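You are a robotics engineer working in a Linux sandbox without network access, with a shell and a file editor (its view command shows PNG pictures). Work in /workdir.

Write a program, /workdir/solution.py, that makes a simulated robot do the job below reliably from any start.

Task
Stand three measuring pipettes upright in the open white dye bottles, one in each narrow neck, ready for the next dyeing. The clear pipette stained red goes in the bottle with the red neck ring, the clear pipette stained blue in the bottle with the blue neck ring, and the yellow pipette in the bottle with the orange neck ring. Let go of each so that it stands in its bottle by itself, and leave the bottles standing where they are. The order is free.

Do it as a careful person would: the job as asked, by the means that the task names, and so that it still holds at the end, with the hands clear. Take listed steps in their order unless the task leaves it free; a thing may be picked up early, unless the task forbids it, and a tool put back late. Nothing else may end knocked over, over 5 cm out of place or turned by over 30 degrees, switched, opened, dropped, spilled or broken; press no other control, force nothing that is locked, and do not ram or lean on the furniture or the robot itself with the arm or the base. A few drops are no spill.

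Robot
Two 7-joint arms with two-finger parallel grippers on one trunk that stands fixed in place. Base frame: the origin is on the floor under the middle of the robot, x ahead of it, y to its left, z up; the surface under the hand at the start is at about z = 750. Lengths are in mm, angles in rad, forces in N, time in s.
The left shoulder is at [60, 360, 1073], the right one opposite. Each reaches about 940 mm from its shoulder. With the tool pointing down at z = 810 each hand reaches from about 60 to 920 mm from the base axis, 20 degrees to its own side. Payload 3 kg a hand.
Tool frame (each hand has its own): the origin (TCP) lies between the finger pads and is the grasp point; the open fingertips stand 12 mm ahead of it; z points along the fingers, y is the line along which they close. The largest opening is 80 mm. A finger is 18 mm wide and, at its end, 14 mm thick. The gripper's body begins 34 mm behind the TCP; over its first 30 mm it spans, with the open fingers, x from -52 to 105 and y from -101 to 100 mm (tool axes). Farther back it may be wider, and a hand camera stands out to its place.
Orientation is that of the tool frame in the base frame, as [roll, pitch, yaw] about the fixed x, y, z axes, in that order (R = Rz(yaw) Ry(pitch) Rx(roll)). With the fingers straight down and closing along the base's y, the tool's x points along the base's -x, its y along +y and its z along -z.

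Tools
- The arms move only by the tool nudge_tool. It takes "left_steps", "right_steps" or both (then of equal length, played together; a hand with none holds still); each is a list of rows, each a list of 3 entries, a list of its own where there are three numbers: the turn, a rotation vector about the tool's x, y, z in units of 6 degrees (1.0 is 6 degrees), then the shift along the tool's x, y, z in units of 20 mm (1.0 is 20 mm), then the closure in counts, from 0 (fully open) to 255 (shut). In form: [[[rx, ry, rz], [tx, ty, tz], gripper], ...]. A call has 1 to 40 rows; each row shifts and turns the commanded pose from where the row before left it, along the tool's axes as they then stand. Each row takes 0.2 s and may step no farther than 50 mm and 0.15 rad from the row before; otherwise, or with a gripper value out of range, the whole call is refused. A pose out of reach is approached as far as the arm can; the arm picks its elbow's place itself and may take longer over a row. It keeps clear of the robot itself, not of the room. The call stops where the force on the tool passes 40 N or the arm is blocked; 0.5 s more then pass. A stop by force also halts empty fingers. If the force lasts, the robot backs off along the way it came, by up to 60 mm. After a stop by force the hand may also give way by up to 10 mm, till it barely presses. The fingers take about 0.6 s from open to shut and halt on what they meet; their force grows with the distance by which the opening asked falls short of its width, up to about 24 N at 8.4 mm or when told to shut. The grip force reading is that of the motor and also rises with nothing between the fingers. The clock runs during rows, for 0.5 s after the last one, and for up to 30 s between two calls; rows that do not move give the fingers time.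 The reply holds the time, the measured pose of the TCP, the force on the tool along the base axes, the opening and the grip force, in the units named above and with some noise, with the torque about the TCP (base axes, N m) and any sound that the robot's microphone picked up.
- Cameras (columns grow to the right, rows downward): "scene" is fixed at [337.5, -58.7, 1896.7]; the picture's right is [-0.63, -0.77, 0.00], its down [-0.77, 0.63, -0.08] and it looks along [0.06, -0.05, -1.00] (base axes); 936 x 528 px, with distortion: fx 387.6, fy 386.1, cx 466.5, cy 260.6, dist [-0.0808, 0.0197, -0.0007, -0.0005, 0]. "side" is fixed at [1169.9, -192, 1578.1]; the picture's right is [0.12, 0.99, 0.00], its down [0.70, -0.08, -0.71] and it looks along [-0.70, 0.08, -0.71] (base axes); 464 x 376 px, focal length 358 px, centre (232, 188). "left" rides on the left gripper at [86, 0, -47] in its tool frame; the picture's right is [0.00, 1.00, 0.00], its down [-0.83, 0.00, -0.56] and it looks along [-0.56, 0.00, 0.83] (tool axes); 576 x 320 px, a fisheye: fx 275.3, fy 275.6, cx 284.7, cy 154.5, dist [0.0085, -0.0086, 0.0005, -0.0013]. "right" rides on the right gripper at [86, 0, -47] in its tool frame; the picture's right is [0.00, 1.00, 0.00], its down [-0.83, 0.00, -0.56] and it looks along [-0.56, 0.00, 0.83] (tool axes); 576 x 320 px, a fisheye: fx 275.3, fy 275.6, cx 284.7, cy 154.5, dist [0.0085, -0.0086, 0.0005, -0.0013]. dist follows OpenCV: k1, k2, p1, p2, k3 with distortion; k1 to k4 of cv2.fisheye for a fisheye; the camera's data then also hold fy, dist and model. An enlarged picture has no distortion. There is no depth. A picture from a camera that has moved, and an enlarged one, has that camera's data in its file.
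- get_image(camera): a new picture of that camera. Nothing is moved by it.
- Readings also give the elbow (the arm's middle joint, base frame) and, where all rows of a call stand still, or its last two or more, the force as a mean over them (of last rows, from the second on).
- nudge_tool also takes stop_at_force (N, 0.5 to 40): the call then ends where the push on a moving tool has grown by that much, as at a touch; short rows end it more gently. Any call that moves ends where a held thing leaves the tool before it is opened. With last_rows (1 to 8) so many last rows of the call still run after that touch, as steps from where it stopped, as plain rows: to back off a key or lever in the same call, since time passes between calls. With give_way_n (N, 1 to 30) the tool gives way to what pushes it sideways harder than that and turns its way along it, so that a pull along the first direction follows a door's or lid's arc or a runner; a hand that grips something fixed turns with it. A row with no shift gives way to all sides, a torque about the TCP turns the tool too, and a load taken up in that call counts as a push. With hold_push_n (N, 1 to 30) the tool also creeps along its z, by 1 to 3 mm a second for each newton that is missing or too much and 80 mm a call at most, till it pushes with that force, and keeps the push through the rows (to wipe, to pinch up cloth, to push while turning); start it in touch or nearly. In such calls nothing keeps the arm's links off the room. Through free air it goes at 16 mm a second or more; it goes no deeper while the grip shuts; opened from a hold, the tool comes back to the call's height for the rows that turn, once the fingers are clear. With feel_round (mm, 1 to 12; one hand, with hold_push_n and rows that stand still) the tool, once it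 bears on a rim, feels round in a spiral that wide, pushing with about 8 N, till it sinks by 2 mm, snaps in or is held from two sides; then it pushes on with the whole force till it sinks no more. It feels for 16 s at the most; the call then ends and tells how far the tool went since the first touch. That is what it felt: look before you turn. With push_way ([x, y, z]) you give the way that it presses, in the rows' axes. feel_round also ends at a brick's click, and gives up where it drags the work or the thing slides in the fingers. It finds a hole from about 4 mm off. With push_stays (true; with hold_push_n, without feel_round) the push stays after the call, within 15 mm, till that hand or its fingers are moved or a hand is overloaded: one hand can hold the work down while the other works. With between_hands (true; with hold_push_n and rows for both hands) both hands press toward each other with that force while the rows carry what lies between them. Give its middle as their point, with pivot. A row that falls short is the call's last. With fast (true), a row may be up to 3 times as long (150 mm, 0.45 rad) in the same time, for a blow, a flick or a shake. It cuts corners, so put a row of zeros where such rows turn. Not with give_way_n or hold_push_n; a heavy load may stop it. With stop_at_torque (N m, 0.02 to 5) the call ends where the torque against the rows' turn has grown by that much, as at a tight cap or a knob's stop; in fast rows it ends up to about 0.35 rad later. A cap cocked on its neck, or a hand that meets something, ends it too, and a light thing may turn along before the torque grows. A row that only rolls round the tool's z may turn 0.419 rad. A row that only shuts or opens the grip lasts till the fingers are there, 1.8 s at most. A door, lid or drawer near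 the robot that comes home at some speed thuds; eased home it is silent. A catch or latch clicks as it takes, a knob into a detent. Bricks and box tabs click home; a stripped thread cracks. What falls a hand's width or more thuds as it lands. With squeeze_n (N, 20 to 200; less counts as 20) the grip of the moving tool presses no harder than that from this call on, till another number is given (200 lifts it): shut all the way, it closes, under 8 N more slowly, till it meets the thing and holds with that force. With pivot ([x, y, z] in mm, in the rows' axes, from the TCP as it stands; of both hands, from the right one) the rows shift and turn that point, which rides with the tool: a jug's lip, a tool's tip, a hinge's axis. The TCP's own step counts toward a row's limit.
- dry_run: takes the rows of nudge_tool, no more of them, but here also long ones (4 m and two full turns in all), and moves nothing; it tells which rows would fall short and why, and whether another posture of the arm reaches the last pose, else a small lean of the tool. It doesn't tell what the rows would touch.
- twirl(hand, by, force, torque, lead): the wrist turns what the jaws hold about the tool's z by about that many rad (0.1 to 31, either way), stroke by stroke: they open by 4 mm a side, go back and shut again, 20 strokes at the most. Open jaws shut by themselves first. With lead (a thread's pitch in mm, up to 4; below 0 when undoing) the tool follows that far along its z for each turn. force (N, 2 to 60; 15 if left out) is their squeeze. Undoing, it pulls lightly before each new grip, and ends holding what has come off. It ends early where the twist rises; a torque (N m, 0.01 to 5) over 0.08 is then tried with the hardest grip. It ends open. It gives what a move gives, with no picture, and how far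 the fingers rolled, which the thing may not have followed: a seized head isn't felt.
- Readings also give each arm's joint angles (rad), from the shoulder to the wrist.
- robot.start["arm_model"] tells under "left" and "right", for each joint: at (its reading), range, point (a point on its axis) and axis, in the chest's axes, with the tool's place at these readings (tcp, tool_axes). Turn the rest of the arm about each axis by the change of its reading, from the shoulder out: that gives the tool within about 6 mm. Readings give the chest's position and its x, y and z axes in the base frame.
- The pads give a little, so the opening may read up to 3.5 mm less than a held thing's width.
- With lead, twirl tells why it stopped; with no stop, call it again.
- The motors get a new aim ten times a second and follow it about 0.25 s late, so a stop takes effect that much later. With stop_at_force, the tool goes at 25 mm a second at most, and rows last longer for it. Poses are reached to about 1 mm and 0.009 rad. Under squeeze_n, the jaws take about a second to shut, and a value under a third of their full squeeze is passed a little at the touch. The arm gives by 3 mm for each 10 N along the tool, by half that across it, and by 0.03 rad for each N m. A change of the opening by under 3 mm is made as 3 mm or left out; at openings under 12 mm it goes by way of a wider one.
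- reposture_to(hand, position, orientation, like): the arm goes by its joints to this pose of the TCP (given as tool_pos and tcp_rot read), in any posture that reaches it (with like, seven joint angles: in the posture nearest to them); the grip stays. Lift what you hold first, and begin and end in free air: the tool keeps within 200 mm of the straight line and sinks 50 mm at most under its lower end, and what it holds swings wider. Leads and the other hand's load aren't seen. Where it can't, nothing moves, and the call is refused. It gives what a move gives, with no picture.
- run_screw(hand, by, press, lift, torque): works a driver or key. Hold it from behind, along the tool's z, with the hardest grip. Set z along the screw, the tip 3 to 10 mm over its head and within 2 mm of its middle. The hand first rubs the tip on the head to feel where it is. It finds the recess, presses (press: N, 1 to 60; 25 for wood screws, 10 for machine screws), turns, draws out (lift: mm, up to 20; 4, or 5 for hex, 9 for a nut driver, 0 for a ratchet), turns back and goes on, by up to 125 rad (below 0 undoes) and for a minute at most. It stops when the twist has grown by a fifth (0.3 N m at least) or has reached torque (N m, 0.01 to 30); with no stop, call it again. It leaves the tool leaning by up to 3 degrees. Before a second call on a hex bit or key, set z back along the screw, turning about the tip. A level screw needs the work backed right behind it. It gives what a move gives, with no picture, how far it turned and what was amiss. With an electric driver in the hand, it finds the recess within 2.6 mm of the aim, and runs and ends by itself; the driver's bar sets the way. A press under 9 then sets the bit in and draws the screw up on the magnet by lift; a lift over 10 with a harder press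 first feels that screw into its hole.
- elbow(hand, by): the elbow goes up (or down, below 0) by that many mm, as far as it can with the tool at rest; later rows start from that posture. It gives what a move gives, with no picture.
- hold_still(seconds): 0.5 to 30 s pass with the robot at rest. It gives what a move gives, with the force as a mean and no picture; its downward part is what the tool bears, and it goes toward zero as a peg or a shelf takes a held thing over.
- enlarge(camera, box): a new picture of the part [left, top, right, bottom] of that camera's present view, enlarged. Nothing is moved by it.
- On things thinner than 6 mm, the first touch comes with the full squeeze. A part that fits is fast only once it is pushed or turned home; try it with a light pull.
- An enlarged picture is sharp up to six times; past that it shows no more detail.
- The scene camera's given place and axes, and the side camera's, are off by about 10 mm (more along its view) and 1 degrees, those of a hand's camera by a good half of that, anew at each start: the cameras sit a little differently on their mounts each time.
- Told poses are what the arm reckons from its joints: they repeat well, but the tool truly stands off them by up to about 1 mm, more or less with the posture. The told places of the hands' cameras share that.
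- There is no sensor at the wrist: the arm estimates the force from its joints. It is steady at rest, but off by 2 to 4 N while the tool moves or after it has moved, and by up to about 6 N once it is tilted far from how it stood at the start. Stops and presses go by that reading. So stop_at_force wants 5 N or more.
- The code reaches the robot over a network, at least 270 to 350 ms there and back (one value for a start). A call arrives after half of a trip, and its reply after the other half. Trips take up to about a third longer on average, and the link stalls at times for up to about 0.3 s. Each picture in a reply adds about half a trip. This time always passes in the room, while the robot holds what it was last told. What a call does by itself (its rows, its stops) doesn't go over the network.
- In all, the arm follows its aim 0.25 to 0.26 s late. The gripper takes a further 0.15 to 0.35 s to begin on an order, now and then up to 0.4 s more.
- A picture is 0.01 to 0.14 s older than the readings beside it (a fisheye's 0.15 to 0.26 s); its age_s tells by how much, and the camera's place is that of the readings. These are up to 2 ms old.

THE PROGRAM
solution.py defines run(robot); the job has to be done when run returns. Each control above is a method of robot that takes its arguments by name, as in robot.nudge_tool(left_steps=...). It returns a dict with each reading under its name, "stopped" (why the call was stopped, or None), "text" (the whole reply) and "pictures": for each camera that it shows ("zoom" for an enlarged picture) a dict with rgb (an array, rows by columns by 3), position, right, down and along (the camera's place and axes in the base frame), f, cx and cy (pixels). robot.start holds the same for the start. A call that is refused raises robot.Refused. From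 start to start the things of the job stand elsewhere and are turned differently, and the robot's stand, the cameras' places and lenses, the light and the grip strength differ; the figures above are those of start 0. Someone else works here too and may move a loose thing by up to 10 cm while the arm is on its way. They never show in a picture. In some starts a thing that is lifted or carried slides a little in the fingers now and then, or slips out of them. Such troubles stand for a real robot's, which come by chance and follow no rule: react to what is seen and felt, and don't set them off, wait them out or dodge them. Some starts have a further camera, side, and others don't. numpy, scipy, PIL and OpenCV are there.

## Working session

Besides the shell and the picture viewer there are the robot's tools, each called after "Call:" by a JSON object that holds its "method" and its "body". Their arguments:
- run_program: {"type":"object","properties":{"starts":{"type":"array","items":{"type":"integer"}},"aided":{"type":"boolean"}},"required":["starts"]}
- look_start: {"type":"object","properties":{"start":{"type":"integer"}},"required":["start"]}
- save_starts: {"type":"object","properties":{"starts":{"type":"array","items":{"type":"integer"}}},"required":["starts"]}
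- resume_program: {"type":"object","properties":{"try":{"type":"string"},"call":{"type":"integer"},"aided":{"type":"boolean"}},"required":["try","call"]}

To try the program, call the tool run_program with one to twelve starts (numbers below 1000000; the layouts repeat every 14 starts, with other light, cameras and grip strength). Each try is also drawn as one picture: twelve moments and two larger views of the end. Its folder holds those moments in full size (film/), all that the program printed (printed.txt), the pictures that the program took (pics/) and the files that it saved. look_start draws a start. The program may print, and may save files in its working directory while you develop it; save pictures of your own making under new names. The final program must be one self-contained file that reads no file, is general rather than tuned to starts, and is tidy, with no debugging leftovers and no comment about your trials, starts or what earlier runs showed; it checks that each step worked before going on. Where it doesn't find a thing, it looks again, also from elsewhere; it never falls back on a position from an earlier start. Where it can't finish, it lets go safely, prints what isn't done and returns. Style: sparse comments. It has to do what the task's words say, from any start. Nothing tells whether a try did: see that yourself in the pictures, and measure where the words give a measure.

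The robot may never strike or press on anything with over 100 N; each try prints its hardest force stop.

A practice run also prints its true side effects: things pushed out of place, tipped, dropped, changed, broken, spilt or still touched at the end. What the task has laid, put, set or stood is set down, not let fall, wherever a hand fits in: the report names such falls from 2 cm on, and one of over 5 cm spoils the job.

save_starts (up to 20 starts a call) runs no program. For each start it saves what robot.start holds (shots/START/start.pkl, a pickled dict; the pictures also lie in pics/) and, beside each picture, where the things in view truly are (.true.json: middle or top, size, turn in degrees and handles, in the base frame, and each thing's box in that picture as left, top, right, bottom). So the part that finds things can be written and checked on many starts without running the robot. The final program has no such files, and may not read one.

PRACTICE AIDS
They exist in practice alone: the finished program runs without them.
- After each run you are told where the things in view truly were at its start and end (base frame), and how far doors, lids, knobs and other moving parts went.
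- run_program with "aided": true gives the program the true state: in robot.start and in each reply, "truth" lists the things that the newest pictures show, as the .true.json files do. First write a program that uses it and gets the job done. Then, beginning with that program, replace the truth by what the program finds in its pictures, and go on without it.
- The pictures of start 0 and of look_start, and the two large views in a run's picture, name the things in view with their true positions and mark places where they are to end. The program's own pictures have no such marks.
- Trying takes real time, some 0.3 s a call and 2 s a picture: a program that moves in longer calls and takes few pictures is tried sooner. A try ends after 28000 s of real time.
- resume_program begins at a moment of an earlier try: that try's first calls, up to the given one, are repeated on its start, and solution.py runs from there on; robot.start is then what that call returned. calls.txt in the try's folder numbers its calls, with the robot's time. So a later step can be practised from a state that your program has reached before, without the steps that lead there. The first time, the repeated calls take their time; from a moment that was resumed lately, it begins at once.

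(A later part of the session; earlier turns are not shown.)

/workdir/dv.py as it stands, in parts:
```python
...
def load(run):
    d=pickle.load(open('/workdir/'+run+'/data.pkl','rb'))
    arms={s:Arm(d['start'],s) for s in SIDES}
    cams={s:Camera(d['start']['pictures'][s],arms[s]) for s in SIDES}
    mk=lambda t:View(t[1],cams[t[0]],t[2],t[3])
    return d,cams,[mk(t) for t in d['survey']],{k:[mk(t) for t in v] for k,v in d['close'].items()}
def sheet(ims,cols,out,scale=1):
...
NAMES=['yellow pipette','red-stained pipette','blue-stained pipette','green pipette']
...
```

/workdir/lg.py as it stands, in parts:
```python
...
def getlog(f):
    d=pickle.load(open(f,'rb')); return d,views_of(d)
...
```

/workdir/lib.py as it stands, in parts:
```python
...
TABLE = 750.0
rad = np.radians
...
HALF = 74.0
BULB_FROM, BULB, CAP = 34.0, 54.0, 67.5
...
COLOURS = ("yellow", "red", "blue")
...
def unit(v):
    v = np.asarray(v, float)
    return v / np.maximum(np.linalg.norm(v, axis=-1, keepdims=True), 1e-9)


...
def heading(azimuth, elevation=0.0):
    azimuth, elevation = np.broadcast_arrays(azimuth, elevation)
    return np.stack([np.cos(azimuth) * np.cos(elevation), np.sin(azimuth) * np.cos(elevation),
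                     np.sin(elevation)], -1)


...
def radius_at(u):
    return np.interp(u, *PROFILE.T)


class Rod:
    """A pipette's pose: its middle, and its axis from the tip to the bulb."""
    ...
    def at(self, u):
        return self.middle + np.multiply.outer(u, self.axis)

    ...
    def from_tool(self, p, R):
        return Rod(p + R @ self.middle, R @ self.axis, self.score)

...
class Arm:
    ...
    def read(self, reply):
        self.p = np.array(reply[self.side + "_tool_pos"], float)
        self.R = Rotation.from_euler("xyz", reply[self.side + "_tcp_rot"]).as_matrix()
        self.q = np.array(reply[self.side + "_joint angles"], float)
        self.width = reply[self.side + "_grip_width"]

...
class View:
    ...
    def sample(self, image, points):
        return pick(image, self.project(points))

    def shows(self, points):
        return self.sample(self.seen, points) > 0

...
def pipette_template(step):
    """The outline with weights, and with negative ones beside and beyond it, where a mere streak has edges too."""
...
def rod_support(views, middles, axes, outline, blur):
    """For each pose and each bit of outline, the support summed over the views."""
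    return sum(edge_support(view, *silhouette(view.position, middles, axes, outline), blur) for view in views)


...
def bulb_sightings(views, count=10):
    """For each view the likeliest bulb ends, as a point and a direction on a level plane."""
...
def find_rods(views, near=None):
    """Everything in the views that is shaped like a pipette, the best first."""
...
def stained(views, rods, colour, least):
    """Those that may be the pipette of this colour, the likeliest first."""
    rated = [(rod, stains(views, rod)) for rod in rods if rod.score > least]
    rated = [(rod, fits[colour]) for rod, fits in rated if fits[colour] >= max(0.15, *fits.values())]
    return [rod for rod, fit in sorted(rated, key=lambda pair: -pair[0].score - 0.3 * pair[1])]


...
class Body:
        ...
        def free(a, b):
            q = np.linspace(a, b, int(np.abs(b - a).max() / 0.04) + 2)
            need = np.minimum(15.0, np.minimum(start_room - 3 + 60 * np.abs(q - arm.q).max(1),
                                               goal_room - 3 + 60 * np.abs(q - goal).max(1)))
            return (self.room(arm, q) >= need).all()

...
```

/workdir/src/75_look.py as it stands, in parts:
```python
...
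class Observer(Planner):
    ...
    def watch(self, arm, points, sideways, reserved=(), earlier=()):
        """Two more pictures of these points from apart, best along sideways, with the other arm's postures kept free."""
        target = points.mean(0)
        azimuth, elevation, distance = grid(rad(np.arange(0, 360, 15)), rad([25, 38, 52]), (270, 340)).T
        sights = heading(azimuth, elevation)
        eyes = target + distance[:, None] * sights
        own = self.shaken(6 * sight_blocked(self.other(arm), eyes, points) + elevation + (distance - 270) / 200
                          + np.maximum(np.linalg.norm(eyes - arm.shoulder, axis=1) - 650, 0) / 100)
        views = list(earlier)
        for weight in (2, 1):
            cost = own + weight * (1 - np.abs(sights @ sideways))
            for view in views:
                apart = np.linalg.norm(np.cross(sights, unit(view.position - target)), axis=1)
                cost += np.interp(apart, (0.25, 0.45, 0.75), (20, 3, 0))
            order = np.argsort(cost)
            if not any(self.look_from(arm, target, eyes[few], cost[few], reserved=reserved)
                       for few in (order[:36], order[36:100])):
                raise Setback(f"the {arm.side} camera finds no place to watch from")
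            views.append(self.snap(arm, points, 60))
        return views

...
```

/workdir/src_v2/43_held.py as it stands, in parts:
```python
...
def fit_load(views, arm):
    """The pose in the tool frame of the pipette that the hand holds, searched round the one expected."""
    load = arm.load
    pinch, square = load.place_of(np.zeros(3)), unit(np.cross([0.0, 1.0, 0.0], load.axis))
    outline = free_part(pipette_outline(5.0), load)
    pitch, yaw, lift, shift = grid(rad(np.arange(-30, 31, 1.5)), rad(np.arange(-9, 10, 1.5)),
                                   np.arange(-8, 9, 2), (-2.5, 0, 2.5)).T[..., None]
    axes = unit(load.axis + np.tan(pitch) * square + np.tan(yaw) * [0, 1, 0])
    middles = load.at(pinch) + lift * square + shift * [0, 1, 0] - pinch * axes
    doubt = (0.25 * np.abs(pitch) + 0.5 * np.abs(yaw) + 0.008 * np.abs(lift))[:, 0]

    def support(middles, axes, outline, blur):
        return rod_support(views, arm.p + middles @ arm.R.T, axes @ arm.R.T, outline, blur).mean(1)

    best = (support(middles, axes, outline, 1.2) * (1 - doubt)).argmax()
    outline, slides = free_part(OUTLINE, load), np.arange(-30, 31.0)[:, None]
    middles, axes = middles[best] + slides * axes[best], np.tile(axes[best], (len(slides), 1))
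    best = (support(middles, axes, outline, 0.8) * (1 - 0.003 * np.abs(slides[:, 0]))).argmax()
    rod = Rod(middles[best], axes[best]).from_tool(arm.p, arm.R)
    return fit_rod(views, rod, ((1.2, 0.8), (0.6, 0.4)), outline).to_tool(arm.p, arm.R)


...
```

```bash
cd /workdir; cat lib.py | head -80; cat sn.sh; nproc
```

```text
"""Stand the red, blue and yellow pipettes in their dye bottles. Lengths in mm, angles in rad."""
import collections
import contextlib
import itertools

import cv2
import numpy as np
from scipy import fft
from scipy.spatial.transform import Rotation

SIDES = ("left", "right")
OTHER = {"left": "right", "right": "left"}
UP = np.array([0.0, 0.0, 1.0])
TABLE = 750.0
rad = np.radians

# Pipette: radius against the place along its axis, from the tip (-74) to the bulb's end (74).
PROFILE = np.array([(-74, 1.1), (-66, 1.65), (-56, 2.8), (-48, 3.45), (-42, 3.7), (29, 3.7), (33, 5.1),
                    (36, 6.2), (40, 6.6), (66, 6.6), (70, 5.7), (73, 3.5), (74, 1.2)])
HALF = 74.0
BULB_FROM, BULB, CAP = 34.0, 54.0, 67.5

# Bottle: radii, and depths under its rim.
BOTTLE_HEIGHT, BOTTLE_DEPTH = 116.0, 112.0
BORE, NECK, RING, BODY = 11.6, 13.0, 15.6, 21.7
RING_DROP, SHOULDER_DROP = 17.3, 40.0

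# By the pipette's colour: the hues of its stain, and of its bottle's ring, which is orange for the yellow one.
COLOURS = ("yellow", "red", "blue")
STAIN_HUES = {"red": (-40, 2), "blue": (188, 240), "yellow": (38, 76)}
RING_HUES = {"red": (-30, 8), "blue": (198, 245), "yellow": (13, 38)}

# A squeeze on the bulb would squirt out the dye, so these are held by the stem till the tip is in the bottle.
WET = ("red", "blue")

# Handling: where the bulb is held, finger openings, the lengths of the short straight moves, and forces.
BULB_GRIP = 56.0
TAKING_OPENING, RELEASE_OPENING = 36.0, 48.0
APPROACH, HOVER, ENTRY = 24.0, 22.0, 40.0
RETREAT = np.array([(0, 0), (25, 0), (50, 0), (85, 30), (120, 60), (155, 90)])
SEATED = BOTTLE_DEPTH - 2
SQUEEZE, TOUCH, BUMP = 20, 6, 9
HANDOVER_COST = 2.0

Grip = collections.namedtuple("Grip", "cost p R inward opening load kind")
Hold = collections.namedtuple("Hold", "cost p R q depth")


class Setback(Exception):
    """A step did not work out; the caller looks again and plans anew."""


class NoWay(Setback):
    """A move was not made, since no free way leads there."""


def unit(v):
    v = np.asarray(v, float)
    return v / np.maximum(np.linalg.norm(v, axis=-1, keepdims=True), 1e-9)


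def turn(vector):
    return Rotation.from_rotvec(vector).as_matrix()


def turn_between(a, b):
    normal = np.cross(a, b)
    return turn(unit(normal) * np.arctan2(np.linalg.norm(normal), np.dot(a, b)))


def heading(azimuth, elevation=0.0):
    azimuth, elevation = np.broadcast_arrays(azimuth, elevation)
    return np.stack([np.cos(azimuth) * np.cos(elevation), np.sin(azimuth) * np.cos(elevation),
                     np.sin(elevation)], -1)


def across(axis):
    """Two unit vectors square to the axis, the first of them level."""
    first = unit(np.cross(UP if abs(axis[2]) < 0.95 else [1.0, 0.0, 0.0], axis))
    return first, np.cross(axis, first)
#!/bin/bash
# short notes
for r in "$@"; do echo "== $r"; grep -v "  slide\|  grip\|bottles {\|still_there True\|come_in\|] way\|aim SETBACK\|stand SETBACK\|pick SETBACK\|recover done\|bottle check\|] stray\|stopped nudge" $r/notes.txt | sed 's/ | 0\.[23].*//; s/ base .*//' | cut -c1-170; done
2
```

```bash
cd /workdir; export OMP_NUM_THREADS=1 OPENBLAS_NUM_THREADS=1; cat dv.py; python lg.py runs/019_start29/log_101_load.pkl runs/019_start29/log_113_load.pkl runs/017_start16/log_074_load.pkl
```

```text
import pickle, glob, sys, numpy as np, cv2
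src=''.join(open(f).read() for f in sorted(glob.glob('/workdir/src/*.py')))
import os
if open('/workdir/lib.py').read()!=src: open('/workdir/lib.tmp%d'%os.getpid(),'w').write(src); os.replace('/workdir/lib.tmp%d'%os.getpid(),'/workdir/lib.py')
from lib import *
import lib
RUNS=['runs/008_start10']+['runs/009_start%d'%s for s in (5,2,6,12,9)]
def load(run):
    d=pickle.load(open('/workdir/'+run+'/data.pkl','rb'))
    arms={s:Arm(d['start'],s) for s in SIDES}
    cams={s:Camera(d['start']['pictures'][s],arms[s]) for s in SIDES}
    mk=lambda t:View(t[1],cams[t[0]],t[2],t[3])
    return d,cams,[mk(t) for t in d['survey']],{k:[mk(t) for t in v] for k,v in d['close'].items()}
def sheet(ims,cols,out,scale=1):
    h=max(i.shape[0] for i in ims); w=max(i.shape[1] for i in ims)
    rows=(len(ims)+cols-1)//cols
    S=np.zeros((rows*h,cols*w,3),np.uint8)
    for k,i in enumerate(ims):
        i=np.clip(i,0,255).astype(np.uint8)
        if i.ndim==2: i=np.dstack([i]*3)
        S[k//cols*h:k//cols*h+i.shape[0],k%cols*w:k%cols*w+i.shape[1]]=i
    if scale!=1: S=cv2.resize(S,None,fx=scale,fy=scale,interpolation=cv2.INTER_AREA if scale<1 else cv2.INTER_LINEAR)
    cv2.imwrite(out,S[...,::-1])
def true_rod(d,name):
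    t=[t for t in d['truth'] if t['name']==name][-1]
    return Rod(t['centre'],heading(rad(t['yaw']),rad(t['tilt'])))
NAMES=['yellow pipette','red-stained pipette','blue-stained pipette','green pipette']
def calibrated(run):
    import os
    d,c,sv,cl=load(run); f='/workdir/'+run+'/cal.pkl'
    if not os.path.exists(f):
        calibrate(sv); pickle.dump({s:c[s].error for s in SIDES},open(f,'wb'))
    e=pickle.load(open(f,'rb'))
    for s in SIDES: c[s].error=e[s]; balance_colours(c[s],sv)
    for v in sv+sum(cl.values(),[]): v.settle()
    return d,c,sv,cl
np.set_printoptions(precision=2,suppress=True,linewidth=200)
def crop(v,centre,half=110,z=None,rods=(),cols=((0,255,0),(255,0,255),(255,255,0),(0,255,255)),scale=2):
    im=np.clip(v.rgb,0,255).astype(np.uint8).copy(); im=cv2.resize(im,None,fx=scale,fy=scale,interpolation=cv2.INTER_CUBIC)
    for r,c in zip(rods,list(cols)*9):
        P=v.project(silhouette(v.position,r.middle[None],r.axis[None],OUTLINE)[0][0])
        for p in P: cv2.circle(im,tuple(np.rint(((p+.5)*scale-.5)*16).astype(int)),8,c,-1,cv2.LINE_AA,4)
    c=v.project(np.asarray(centre,float))*scale; h=int(half/v.pixel_size(centre)*scale)
    return cv2.resize(cv2.getRectSubPix(im,(2*h,2*h),(float(c[0]),float(c[1]))),(440,440),interpolation=cv2.INTER_AREA)
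runs/019_start29/log_101_load.pkl fit [486.87 100.3  962.91] [ 0.01 -0.01  1.  ] 0.40 truth ([490.0, 103.0, 963.0], -57.0, 91)
runs/019_start29/log_113_load.pkl fit [488.96  98.76 961.37] [0.01 0.01 1.  ] 0.40 truth ([495.0, 104.0, 961.0], 46.0, 90)
runs/017_start16/log_074_load.pkl fit [435.31  96.79 961.53] [0.04 0.   1.  ] 0.45 truth ([439.0, 102.0, 962.0], -42.0, 91)
```

View /workdir/v/a.png

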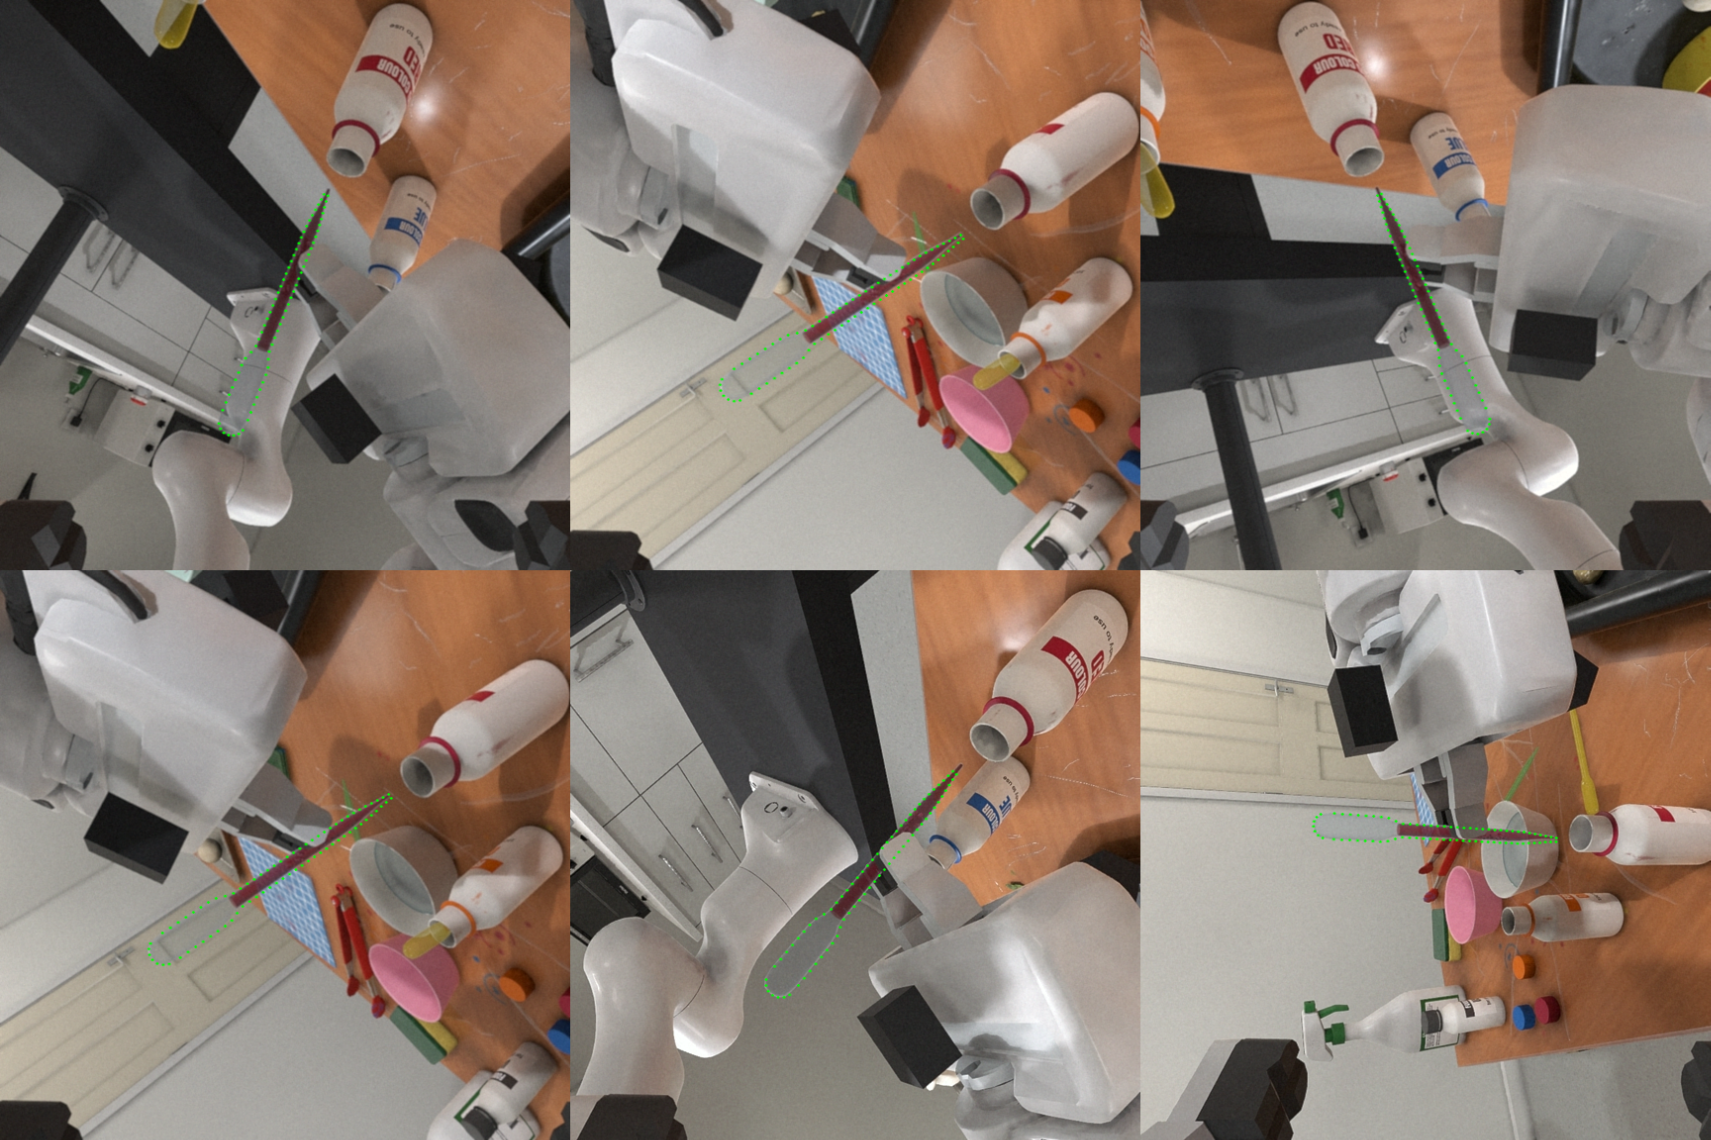

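```bash
cd /workdir; export OMP_NUM_THREADS=1 OPENBLAS_NUM_THREADS=1; cat > t_core.py <<'E'
from lg import *
ims=[]
for f in sys.argv[1:]:
    d,V=getlog(f); r=Rod(*d['load']).from_tool(d['p'],d['R'])
    for v in V:
        side=unit(np.cross(r.axis,r.middle-v.position))
        u,o=np.meshgrid(np.arange(-85,85,0.1),np.arange(-10,10.01,0.1))
        im=v.sample(v.rgb,r.at(u)+o[...,None]*side)
        im=np.clip(im,0,255).astype(np.uint8).copy()
        for uu in range(-74,75,2):
            for s in (-1,1): cv2.circle(im,(int((uu+85)*10),int(100+s*10*radius_at(uu))),1,(0,255,0),-1)
        ims.append(im[10:-10])
sheet(ims,1,'v/a.png',0.9)
E
python t_core.py runs/019_start29/log_101_load.pkl runs/017_start16/log_143_load.pkl runs/018_start38/log_117_load.pkl runs/018_start31/log_118_load.pkl
```

```text
(no output)
```

View /workdir/v/a.png

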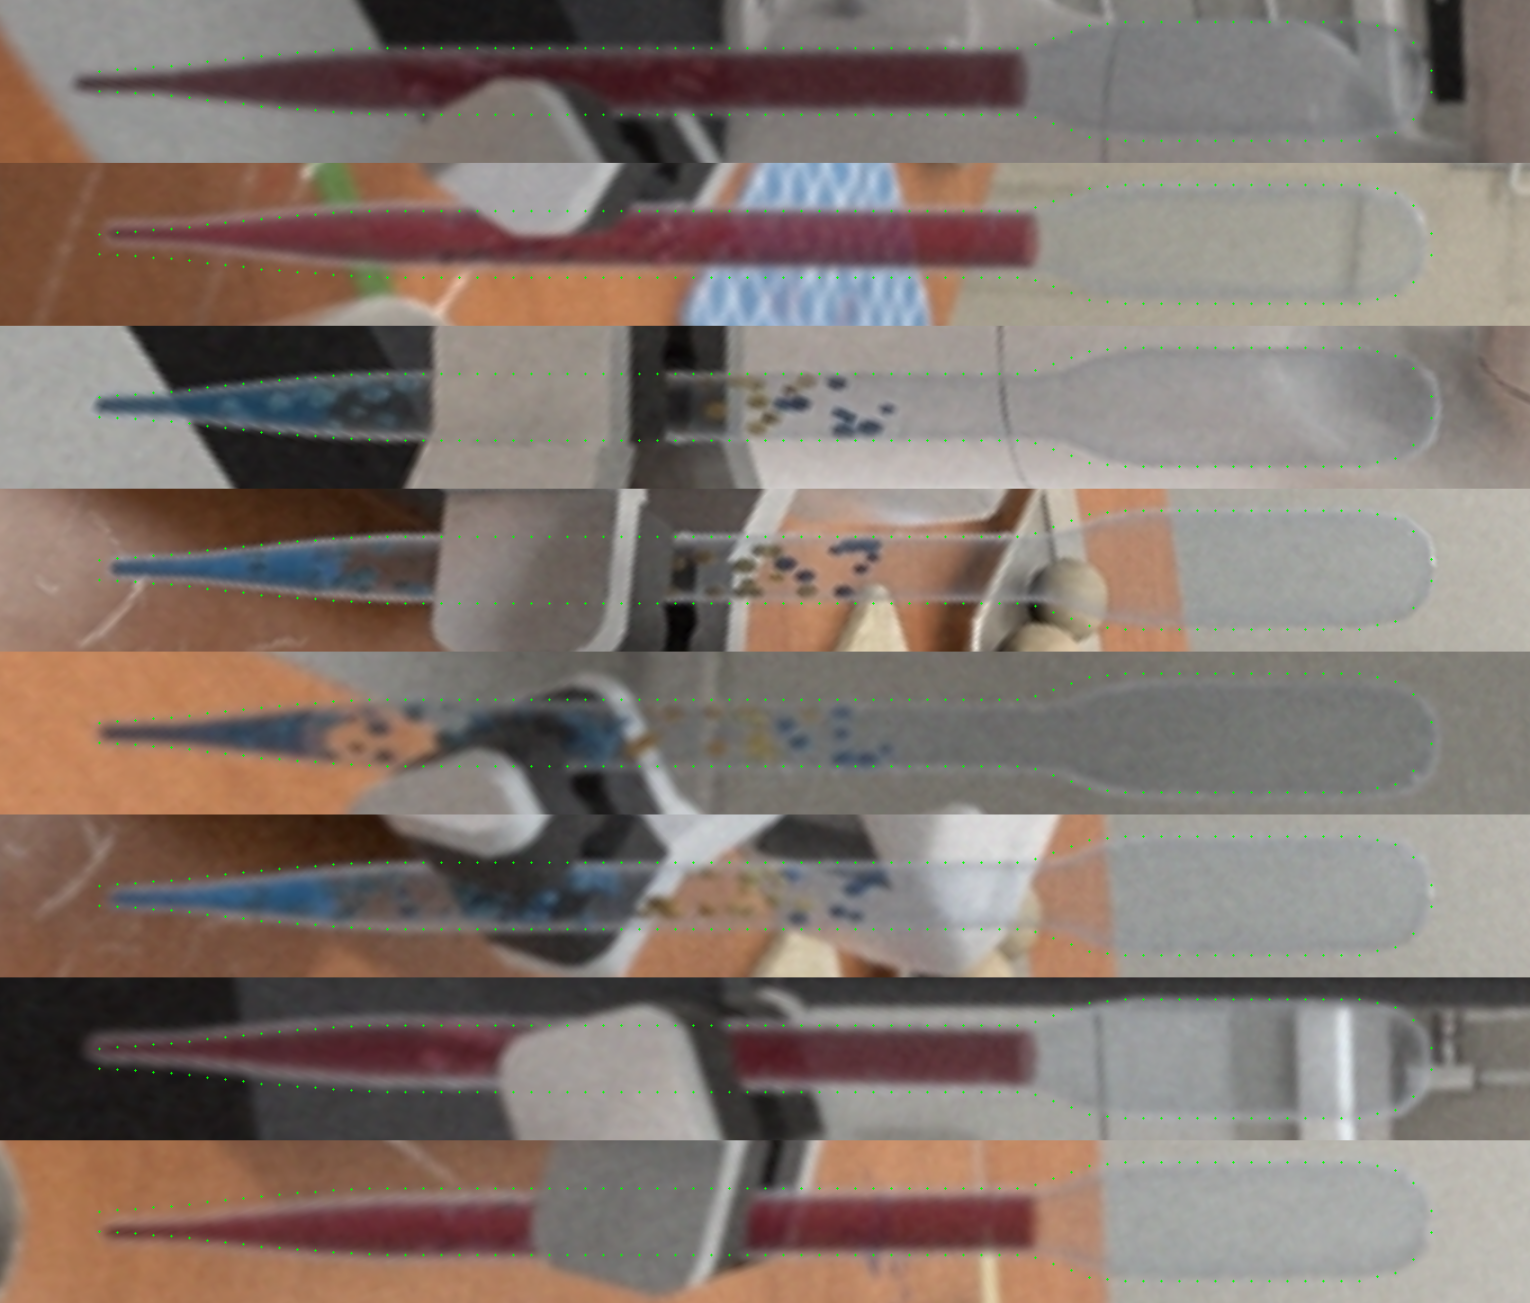

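```bash
cd /workdir; export OMP_NUM_THREADS=1 OPENBLAS_NUM_THREADS=1; sed -n '/\[ 9[0-9]/,/\[13[0-9]/p' runs/019_start29/notes.txt | cut -c1-220; cat > t_q.py <<'E'
from lg import *
for f in sys.argv[1:]:
    d,V=getlog(f); r=Rod(*d['load']).from_tool(d['p'],d['R'])
    print(f, 'p',d['p'],'y axis',d['R'][:,1])
    for v in V:
        print('  eye',v.position,'dir',unit(r.middle-v.position),'dist',np.linalg.norm(r.middle-v.position).round(), 'err',v.camera.error[:3],v.camera.error[3:]*1000)
        for t in v.truth or []:
            if 'red' in t['name']: print('     ',t['name'],t['centre'],t.get('size'),t.get('yaw'),t.get('tilt'))
E
python t_q.py runs/019_start29/log_1{01,07,13}_load.pkl
```

```text
[ 22   37s] find_rods 6s 10 0.67 [686. 318. 753.] [0.0, 0.0, 0.0] | 0.62 [807.  -0. 800.] [0.82, 0.0, 0.0] | 0.60 [649. 184. 754.] [0.0, 0.0, 1.0] | 0.54 [ 920. -185.  800.] [0.0, 0.93, 0.0] | 0.43 [ 814. -259.  813.] [0
[ 22   37s] survey done
[ 35   90s] bottles {}
[ 35   90s] find_rods 4s 6 0.71 [686. 318. 755.] [0.0, 0.0, 0.0] | 0.71 [686. 318. 754.] [0.0, 0.0, 0.0] | 0.66 [649. 184. 754.] [0.0, 0.0, 1.0] | 0.30 [837. 315. 755.] [0.0, 0.0, 0.0] | 0.28 [816. 317. 753.] [0.0, 0.0, 
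[ 36  107s] plan_grip 1s left u=56 a=75 flip=-1 roll=-0 open=34 cost 0.96 [704.6 187.8 763.9] 0.66 m=[649.  184.1 754.4] a=[0.997, 0.066, 0.034]
[ 37  112s]   grip left 34.0 33.4
[ 39  120s]   slide left True [703.1 186.5 837.8] err [-0.6 -1.2 -0.1] F [0.7, -0.1, 3.7]
[ 40  120s] stray 0.8 score 0.80
[ 40  120s] still_there True
[ 41  124s]   slide left True [704.1 188.1 788.1] err [0.4 0.4 0.2] F [-0.2, 1.4, 1.3]
[ 42  128s]   stopped nudge_tool stopped in row 15 (left hand): the force on the tool changed by as much as was asked; the commanded pose now lies on the row's line, as far along as t
[ 42  128s]   slide left False [705.5 187.9 765. ] err [0.7 0.1 7.1] F [-0.7, 0.9, 3.3]
[ 43  128s]   slide left True [705.2 188.  766.2] err [-0.3  0.1  0. ] F [-0.3, -0.4, 1.4]
[ 44  132s]   grip left 0 6.2
[ 45  134s]   slide left True [705.  188.7 906.6] err [-0.1  0.8  0.6] F [-0.9, 0.4, 1.0]
[ 45  134s] pick done yellow
[ 48  142s]   slide left True [ 477.6  222.6 1018.2] err [-0.3  0.1 -0.1] F [1.0, 1.6, -1.9]
[ 48  142s] come_in left [ 477.9  222.5 1018.3] z [-0.93, -0.25, -0.26] x [-0.25, -0.07, 0.97]
[ 48  142s] hover left 0s cost 0.69 depth 110.0 z [-0.93, -0.25, -0.26]
[ 54  152s] fit_load 0.3s left 0.73 m=[-49.1  -2.4  29.1] a=[0.928, 0.004, -0.373] shift 17.0 w 6.2 base [463.8 216.  963.2] each [0.83, 0.64]
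[ 54  152s] bottles {'yellow': [471.1, 221.1, 865.9]}
[ 55  155s]   slide left True [ 479.1  226.3 1018. ] err [ 0.3  0.8 -0.4] F [-0.9, -0.6, -0.1]
[ 55  155s] hover left 0s cost 0.24 depth 110.0 z [-0.9, -0.24, -0.37]
[ 59  164s] fit_load 0.3s left 0.69 m=[-48.5  -3.   30.4] a=[0.928, 0.004, -0.372] shift 1.6 w 6.2 base [469.9 220.7 962.1] each [0.78, 0.61]
[ 59  164s] bottles {'yellow': [470.1, 220.5, 866.0]}
[ 59  164s] way [   0.3   -0.3 -132.1]
[ 60  166s]   slide left True [ 479.6  225.3 1002.6] err [ 0.3 -0.4  0.3] F [-0.1, 2.1, 2.2]
[ 61  166s] bottle check [-0.1 -0.3  0. ] 0.55
[ 61  166s] stray 0.0 score 0.56
[ 62  170s]   slide left True [478.8 226.  955.7] err [-0.5  0.3 -0.6] F [-1.4, 0.5, 2.7]
[ 63  170s] bottle check [-0.  -0.1  0. ] 0.53
[ 63  170s] stray 0.8 score 0.72
[ 64  174s]   slide left True [479.6 225.9 886.8] err [0.3 0.2 0.4] F [0.4, 1.9, 2.2]
[ 65  176s]   grip left 48.0 47.7
[ 66  178s]   slide left True [479.7 225.3 956.7] err [ 0.2 -0.6 -0.3] F [-0.9, 0.4, 0.9]
[ 66  178s] stand done yellow
[ 69  184s]   grip left 80.0 79.6
[ 82  214s] bottles {}
[ 82  214s] find_rods 5s 6 0.65 [807.   0. 802.] [0.97, 0.0, 0.0] | 0.49 [ 921. -185.  800.] [0.0, 0.72, 0.0] | 0.27 [768. -32. 775.] [0.0, 0.0, 0.0] | 0.26 [798.   6. 805.] [0.99, 0.0, 0.0] | 0.26 [868. -46. 765.] [0.28
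[ 84  236s] plan_grip 2s right u=-18 a=60 flip=1 roll=-11 open=24 cost 1.63 [824.2 -10.8 804. ] 0.65 m=[8.067e+02 4.000e-01 8.016e+02] a=[-0.823, 0.41, 0.393]
[ 85  242s]   grip right 24.0 23.5
[ 88  251s]   slide right True [830.1 -19.6 875.8] err [-0.1 -0.2  0.3] F [-0.5, 0.3, 1.1]
[ 89  251s] stray 0.0 score 0.58
[ 89  251s] still_there True
[ 90  255s]   slide right True [830.2 -18.2 825.6] err [0.  1.2 0.1] F [-0.2, 0.1, 0.6]
[ 91  259s]   slide right True [824.7 -11.4 803.8] err [ 0.5 -0.6 -0.2] F [-1.3, 0.3, 1.2]
[ 92  262s]   grip right 0 6.6
[ 93  264s]   slide right True [824.4 -12.  922.7] err [-0.2 -0.4 -1.3] F [-0.4, 1.1, 0.2]
[ 93  264s] pick done red
[ 96  270s]   slide right True [497.2  92.7 944.6] err [-0.3 -0.1  0.3] F [-2.5, 1.1, 3.3]
[ 96  270s] come_in right [497.5  92.8 944.3] z [-0.61, 0.61, -0.5] x [0.35, -0.35, -0.87]
[ 96  270s] hover right 0s cost 2.70 depth 39.2 z [-0.61, 0.61, -0.5]
[101  279s] fit_load 0.5s right 0.40 m=[-23.    2.4   1.9] a=[-0.856, 0.001, -0.517] shift 4.8 w 6.2 base [486.9 100.3 962.9] each [0.41, 0.4]
[101  279s] bottles {'red': [489.9, 100.2, 866.6]}
[102  282s]   slide right True [501.1  92.1 944.3] err [-0.1 -0.2  0.3] F [-1.5, 1.8, 1.4]
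[102  282s] hover right 1s cost 2.35 depth 38.4 z [-0.6, 0.61, -0.52]
[107  289s] fit_load 0.4s right 0.43 m=[-23.8   4.3   2. ] a=[-0.858, 0.037, -0.512] shift 4.6 w 6.2 base [488.2  99.1 963.8] each [0.38, 0.48]
[107  289s] bottles {'red': [489.6, 100.3, 866.8]}
[108  292s]   slide right True [501.9  92.3 942.5] err [ 0.4  0.1 -0.8] F [-1.7, 1.1, 2.5]
[108  292s] hover right 1s cost 2.40 depth 37.2 z [-0.58, 0.63, -0.51]
[113  299s] fit_load 0.4s right 0.40 m=[-22.4   5.8   2. ] a=[-0.857, 0.025, -0.515] shift 2.7 w 6.2 base [489.   98.8 961.4] each [0.53, 0.28]
[113  299s] bottles {'red': [489.8, 100.0, 866.7]}
[113  299s] way [  0.9   1.3 -57.9]
[114  302s]   slide right True [501.9  93.8 928.7] err [-0.6  0.3  0.3] F [-1.5, 1.4, 1.8]
[115  302s] bottle check [ 0.6 -0.2  0. ] 0.55
[115  302s] stray 0.8 score 0.44
[116  305s]   slide right True [503.5  93.3 884.4] err [ 1.  -0.2 -0.7] F [-0.7, 0.6, 2.1]
[117  305s] bottle check [ 0.6 -0.1  0. ] 0.46
[117  305s] stray 1.5 score 0.50
[118  309s]   grip left 36.0 35.9
[121  318s]   slide left True [491.3 100.1 969. ] err [-0.2 -0.3  0.2] F [-0.7, 0.4, 2.7]
[121  318s] come_in left [491.5 100.4 968.8] z [-0.01, -0.01, -1.0] x [-0.66, 0.75, -0.0]
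[122  321s]   grip left 0 6.8
[123  323s]   grip right 36.0 36.3
[124  326s]   slide right True [538.1  57.  885.6] err [1.  0.7 1.2] F [-1.3, 2.2, 1.3]
[125  329s]   slide right True [608.4 -21.  974.4] err [-0.2 -0.4 -0.1] F [-0.2, 2.6, 0.4]
[127  334s] hand_over done red
[128  338s]   slide left True [490.9 100.5 897.4] err [-0.2  0.6 -0.3] F [-0.6, 1.3, 1.8]
[129  340s]   grip left 48.0 48.0
[130  342s]   slide left True [491.3 100.9 966.8] err [ 0.4  0.4 -0.7] F [1.0, 0.3, 0.9]
[145  371s] find_rods 6s 6 0.62 [ 920. -185.  799.] [0.0, 0.85, 0.0] | 0.39 [ 866. -403.  750.] [0.0, 0.0, 0.0] | 0.32 [ 874. -400.  759.] [0.0, 0.0, 0.0] | 0.31 [1016. -121.  787.] [0.45, -0.63, 0.0] | 0.30 [ 846. -234.
[147  395s] plan_grip 5s right u=-38 a=90 flip=-1 roll=24 open=34 cost 0.82 [ 921.2 -222.8  802. ] 0.62 m=[ 920.5 -184.8  799. ] a=[-0.055, 0.999, 0.003]
[148  402s]   grip right 34.0 33.7
[151  411s]   slide right True [ 911.1 -223.2  874.2] err [-0.4  0.2  0.3] F [-0.6, 2.1, 0.3]
[152  411s] stray 0.0 score 0.56
[152  411s] still_there True
[153  414s]   slide right True [ 911.2 -223.7  823.7] err [-0.3 -0.3 -0.2] F [0.2, 0.9, 2.4]
[154  418s]   slide right True [ 920.5 -223.3  801.6] err [-0.7 -0.5 -0.4] F [1.0, 1.3, 1.1]
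[155  422s]   grip right 0 6.8
[156  424s]   slide right True [ 920.  -222.9  921.6] err [-0.6  0.5 -1. ] F [1.0, 1.1, 0.0]
[156  424s] pick done blue
[160  433s]   slide right True [442.8 -51.9 924.8] err [ 0.1 -0.4  0.3] F [-1.7, 2.3, 2.0]
[160  433s] come_in right [442.7 -51.5 924.5] z [-0.87, 0.5, -0.0] x [-0.0, 0.0, 1.0]
[160  433s] hover right 0s cost 3.72 depth 23.0 z [-0.87, 0.5, -0.0]
[161  434s]   grip left 80.0 79.9
[164  442s]   REFUSED reposture_to it found no way there; nothing moved {'position': [300.7, -109.49, 1062.85], 'like': [1.31, 0.06, 0.01, 2.06, -0.69, 1.33, 1.56]} from [0.675, -0.04, 0.335, 1.885, 0.159, 1.506, -0.101]
[166  448s] fit_load 0.4s right 0.36 m=[38.2 -0.6  3.9] a=[1.0, 0.0, 0.011] shift 1.5 w 6.6 base [439.3 -50.5 962.9] each [0.42, 0.31]
[166  448s] bottles {'blue': [440.4, -50.0, 866.6]}
[166  448s] way [  1.    0.5 -45.2]
[167  450s]   slide right True [444.7 -51.2 908.4] err [ 0.7  0.3 -0. ] F [-1.9, 2.0, 2.6]
[168  450s] bottle check [ 0.3 -0.1  0. ] 0.52
[168  450s] stray 0.0 score 0.31
[169  453s]   slide right True [443.9 -51.9 879.3] err [-0.1 -0.4 -0.2] F [-1.5, 1.8, 2.0]
[170  453s] bottle check [ 0.4 -0.1  0. ] 0.47
[170  453s] stray 0.8 score 0.36
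[171  457s]   grip left 36.0 35.9
[174  468s]   slide left True [439.  -49.9 975.8] err [-0.7  0.2  0.3] F [1.3, -0.8, 0.0]
[174  468s] come_in left [439.7 -50.1 975.5] z [0.01, -0.01, -1.0] x [-0.5, 0.86, -0.01]
[175  471s]   grip left 0 13.4
[176  473s]   grip right 36.0 36.5
[177  476s]   slide right True [487.2 -76.9 880. ] err [-0.1 -0.1  0.2] F [-2.8, 2.7, 1.6]
[178  478s]   slide right True [ 577.1 -128.   970.7] err [-0.4  0.5 -0.3] F [-3.0, 2.5, 0.9]
[180  483s] hand_over done blue
[181  488s]   slide left True [439.1 -50.5 888.2] err [ 0.4 -0.2 -0.9] F [-1.3, -0.8, 1.4]
[182  489s]   grip left 48.0 48.2
[183  491s]   slide left True [439.3 -49.9 958.4] err [0.2 0.6 0.2] F [-0.5, 1.2, 0.6]
[183  491s] stand done blue
[184  493s]   grip left 80.0 80.1
[188  504s] bottles {'yellow': [470.5, 220.5, 866.5]}
[188  504s] fit_standing 0.63 m=[470.7 226.3 827.5] a=[0.018, -0.196, 0.981]
[193  512s] bottles {'red': [490.3, 100.0, 866.5]}
[193  512s] fit_standing 0.45 m=[493.7 104.9 827.3] a=[0.005, 0.003, 1.0]
[195  519s]   grip right 80.0 80.1
[200  527s] bottles {'blue': [439.9, -50.2, 866.5]}
[200  527s] fit_standing 0.57 m=[438.8 -52.4 831.7] a=[0.192, -0.015, 0.981]
[202  533s] end
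runs/019_start29/log_101_load.pkl p [497.9  92.7 944. ] y axis [-0.71 -0.71 -0.  ]
  eye [ 655.17  262.87 1049.62] dir [-0.67 -0.65 -0.35] dist 250.0 err [ 0.6   1.54 13.63] [ 0.12  4.54 -2.23]
      red-stained pipette [490.0, 103.0, 963.0] [148.0, 10.0, 13.0] -57.0 91
      red-stained pipette bulb [487.0, 100.0, 1017.0] None None None
  eye [ 324.43  -62.23 1048.44] dir [ 0.66  0.66 -0.35] dist 245.0 err [ 0.6   1.54 13.63] [ 0.12  4.54 -2.23]
      red-stained pipette [490.0, 103.0, 963.0] [148.0, 10.0, 13.0] -53.0 91
      red-stained pipette bulb [487.0, 100.0, 1017.0] None None None
runs/019_start29/log_107_load.pkl p [501.   92.2 944.4] y axis [-0.71 -0.71  0.  ]
  eye [ 324.43  -62.13 1048.54] dir [ 0.67  0.66 -0.35] dist 245.0 err [ 0.6   1.54 13.63] [ 0.12  4.54 -2.23]
      red-stained pipette [493.0, 103.0, 963.0] [148.0, 10.0, 13.0] 127.0 90
      red-stained pipette bulb [489.0, 100.0, 1017.0] None None None
  eye [ 653.07  265.01 1050.41] dir [-0.66 -0.67 -0.35] dist 249.0 err [ 0.6   1.54 13.63] [ 0.12  4.54 -2.23]
      red-stained pipette [493.0, 103.0, 963.0] [148.0, 10.0, 13.0] 96.0 90
      red-stained pipette bulb [489.0, 100.0, 1017.0] None None None
runs/019_start29/log_113_load.pkl p [501.6  92.2 943. ] y axis [-0.75 -0.66  0.04]
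  eye [ 653.26  264.72 1049.41] dir [-0.66 -0.66 -0.35] dist 250.0 err [ 0.6   1.54 13.63] [ 0.12  4.54 -2.23]
      red-stained pipette [495.0, 104.0, 961.0] [148.0, 10.0, 13.0] 46.0 90
      red-stained pipette bulb [493.0, 103.0, 1015.0] None None None
  eye [ 324.38  -61.91 1048.41] dir [ 0.67  0.65 -0.35] dist 246.0 err [ 0.6   1.54 13.63] [ 0.12  4.54 -2.23]
      red-stained pipette [495.0, 104.0, 961.0] [148.0, 10.0, 13.0] 46.0 90
      red-stained pipette bulb [492.0, 103.0, 1015.0] None None None
```

```bash
cd /workdir; export OMP_NUM_THREADS=1 OPENBLAS_NUM_THREADS=1; python - <<'E'
import re
p='src/75_look.py'; s=open(p).read()
s=s.replace('''        """Two more pictures of these points from apart, best along sideways, with the other arm's postures kept free."""
        target = points.mean(0)
''','''        """Two more pictures from round a line of points, best along sideways, keeping the other arm's postures free."""
        target, line = points.mean(0), points[-1] - points[0]
''')
s=s.replace('''                apart = np.linalg.norm(np.cross(sights, unit(view.position - target)), axis=1)
                cost += np.interp(apart, (0.25, 0.45, 0.75), (20, 3, 0))
''','''                planes = unit(np.cross(line, sights)), unit(np.cross(line, view.position - target))
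                cost += np.interp(np.linalg.norm(np.cross(*planes), axis=1), (0.3, 0.5, 0.8), (20, 3, 0))
''')
open(p,'w').write(s)
p='src/43_held.py'; s=open(p).read()
s=s.replace("middles = load.at(pinch) + lift * square + shift * [0, 1, 0] - pinch * axes","middles = load.at(pinch) * [1, 0, 1] + lift * square + shift * [0, 1, 0] - pinch * axes")
open(p,'w').write(s)
E
ls runs/019_start41/log_*rods* runs/012_start20/log_*rods*; cat > t_miss.py <<'E'
from lg import *
import time
for f in sys.argv[1:]:
    d,V=getlog(f)
    if d['near'] is not None: continue
    T={t['name']:t for v in V for t in (v.truth or []) if t['name'] in NAMES}
    t0=time.process_time(); rods=find_rods(V); dt=time.process_time()-t0
    out=[]
    for n,c in zip(NAMES[:3],COLOURS):
        if n not in T: out.append(c+': -'); continue
        s=stained(V,rods,c,0.25)[:2]
        out.append('%s: %s'%(c,['%.2f/%d'%(r.score,np.linalg.norm(r.middle-T[n]['centre'])) for r in s]))
    print(f[5:],'%.0fs'%dt,len(V),' '.join(out),flush=True)
E
python t_miss.py runs/01[2-9]_*/log_0[0-3]*_rods.pkl
```

```text
runs/012_start20/log_022_rods.pkl
runs/012_start20/log_030_rods.pkl
runs/012_start20/log_063_rods.pkl
runs/012_start20/log_071_rods.pkl
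runs/012_start20/log_108_rods.pkl
runs/012_start20/log_124_rods.pkl
runs/012_start20/log_140_rods.pkl
runs/012_start20/log_227_rods.pkl
runs/012_start20/log_251_rods.pkl
runs/012_start20/log_260_rods.pkl
runs/012_start20/log_273_rods.pkl
runs/019_start41/log_022_rods.pkl
runs/019_start41/log_034_rods.pkl
runs/019_start41/log_082_rods.pkl
runs/019_start41/log_139_rods.pkl
runs/019_start41/log_171_rods.pkl
runs/019_start41/log_186_rods.pkl
012_start16/log_022_rods.pkl 5s 10 yellow: ['0.62/2'] red: ['0.55/3', '0.54/3'] blue: ['0.54/3']
012_start20/log_022_rods.pkl 5s 10 yellow: ['0.64/1', '0.27/3'] red: [] blue: ['0.50/4', '0.40/151']
017_start16/log_022_rods.pkl 6s 10 yellow: ['0.61/2'] red: ['0.58/2'] blue: ['0.55/3', '0.26/213']
017_start21/log_022_rods.pkl 5s 10 yellow: ['0.58/1'] red: ['0.60/3'] blue: ['0.51/1']
018_start30/log_022_rods.pkl 5s 10 yellow: ['0.71/1'] red: ['0.63/0'] blue: ['0.55/3']
018_start31/log_022_rods.pkl 6s 10 yellow: ['0.56/0'] red: ['0.63/1'] blue: ['0.46/2', '0.27/212']
018_start32/log_022_rods.pkl 6s 10 yellow: ['0.62/1', '0.61/0'] red: ['0.58/2'] blue: ['0.53/2', '0.30/131']
018_start38/log_022_rods.pkl 6s 10 yellow: ['0.53/1'] red: ['0.53/8'] blue: ['0.51/3']
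019_start29/log_022_rods.pkl 5s 10 yellow: ['0.60/1'] red: ['0.62/2'] blue: ['0.54/1']
019_start36/log_022_rods.pkl 5s 10 yellow: ['0.69/2'] red: ['0.61/1', '0.43/492'] blue: ['0.55/0', '0.26/218']
019_start39/log_022_rods.pkl 5s 10 yellow: ['0.69/1'] red: ['0.62/1', '0.43/493'] blue: ['0.54/0', '0.28/216']
019_start41/log_022_rods.pkl 6s 10 yellow: ['0.60/2'] red: ['0.70/1'] blue: []
```

```bash
cd /workdir; export OMP_NUM_THREADS=1 OPENBLAS_NUM_THREADS=1; cat > t_miss2.py <<'E'
from lg import *
for f,name in (('runs/012_start20/log_022_rods.pkl',NAMES[1]),('runs/019_start41/log_022_rods.pkl',NAMES[2])):
    d,views=getlog(f)
    t={t['name']:t for v in views for t in (v.truth or [])}[name]
    tr=Rod(t['centre'],heading(rad(t['yaw']),rad(t['tilt'])))
    b={t['name']:t for v in views for t in (v.truth or [])}[name+' bulb']
    tr=Rod(t['centre'],np.array(b['centre'])-t['centre'])
    print(f,tr.middle,tr.axis)
    outline, weights = pipette_template(5.0)
    def best_of(witnesses, ends, axes, blur):
        ends, axes = np.broadcast_arrays(np.atleast_2d(ends), axes)
        middles = ends - CAP * axes
        support = rod_support(witnesses, middles, axes, outline, blur) @ weights / max(len(witnesses), 2)
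        best = (support - (middles[:, 2] - HALF * axes[:, 2] < TABLE - 8)).argmax()
        return Rod(middles[best], axes[best], support[best])
    def witnesses_of(end, way):
        return [view for view in views if view.shows(np.array([end, end - 40 * way])).all()]
    guesses=[]
    for view, point, way in bulb_sightings(views):
        sight, z = unit(point - view.position), TABLE + np.arange(4, 100, 2.0)[:, None]
        witnesses = witnesses_of(point, way) or [view]
        g=best_of(witnesses, point + sight * (z - point[2]) / sight[2], way, 1.2); guesses.append(g)
        miss=np.linalg.norm(np.cross(tr.at(CAP)-view.position,sight))
        if miss<6: print('  view',views.index(view),'miss %.1f'%miss,'way',way,'wit',len(witnesses),'guess end err',g.at(CAP)-tr.at(CAP),'%.2f'%g.score)
    ends=[]
    for g in sorted(guesses,key=lambda g:-g.score):
        if all(np.linalg.norm(g.at(CAP)-e)>8 for e in ends):
            ends.append(g.at(CAP)); 
            if len(ends)<15 or np.linalg.norm(g.at(CAP)-tr.at(CAP))<20: print(len(ends),'%.2f'%g.score,g.at(CAP).round(),np.linalg.norm(g.at(CAP)-tr.at(CAP)).round())
E
python t_miss2.py
```

```text
runs/012_start20/log_022_rods.pkl [757.  52. 801.] [-0.85  0.33  0.41]
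  view 2 miss 2.3 way [-0.81  0.59  0.  ] wit 5 guess end err [ 0.5   3.15 -2.46] 0.14
  view 7 miss 2.5 way [-0.85  0.53  0.  ] wit 6 guess end err [-1.5   1.92  3.54] 0.14
  view 9 miss 5.4 way [-0.94  0.34  0.  ] wit 5 guess end err [ 2.19  4.35 -2.46] 0.16
1 0.42 [339. 223. 758.] 396.0
2 0.40 [623. 435. 756.] 375.0
3 0.28 [865. -68. 804.] 220.0
4 0.28 [ 824. -285.  764.] 386.0
5 0.26 [ 827. -342.  762.] 440.0
6 0.26 [620. 454. 754.] 395.0
7 0.23 [ 481. -310.  790.] 444.0
8 0.22 [ 945. -123.  796.] 316.0
9 0.21 [455. -82. 772.] 295.0
10 0.21 [ 776. -249.  796.] 334.0
11 0.21 [906. -85. 786.] 264.0
12 0.20 [ 661. -473.  788.] 550.0
13 0.20 [385.  93. 754.] 324.0
14 0.19 [1017. -130.  794.] 379.0
33 0.16 [702.  79. 826.] 5.0
runs/019_start41/log_022_rods.pkl [ 922. -185.  800.] [-0.13  0.99  0.  ]
  view 2 miss 2.1 way [-0.56  0.83  0.  ] wit 3 guess end err [ 3.63  0.88 -2.  ] 0.16
  view 7 miss 2.9 way [-0.67  0.74  0.  ] wit 3 guess end err [ 4.24  1.26 -4.  ] 0.11
1 0.46 [675. 385. 756.] 559.0
2 0.38 [804. 223. 756.] 361.0
3 0.31 [ 875. -333.  766.] 221.0
4 0.31 [672. 406. 754.] 579.0
5 0.22 [705. 253. 760.] 427.0
6 0.22 [910. 292. 754.] 412.0
7 0.22 [ 569. -398.  766.] 444.0
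8 0.21 [ 533. -358.  784.] 450.0
9 0.21 [695. 250. 754.] 430.0
10 0.21 [751.  29. 830.] 220.0
11 0.21 [811. 249. 754.] 384.0
12 0.20 [ 880. -371.  764.] 257.0
13 0.20 [708. 238. 754.] 414.0
14 0.20 [ 509. -121.  764.] 406.0
25 0.16 [ 919. -115.  802.] 7.0
```

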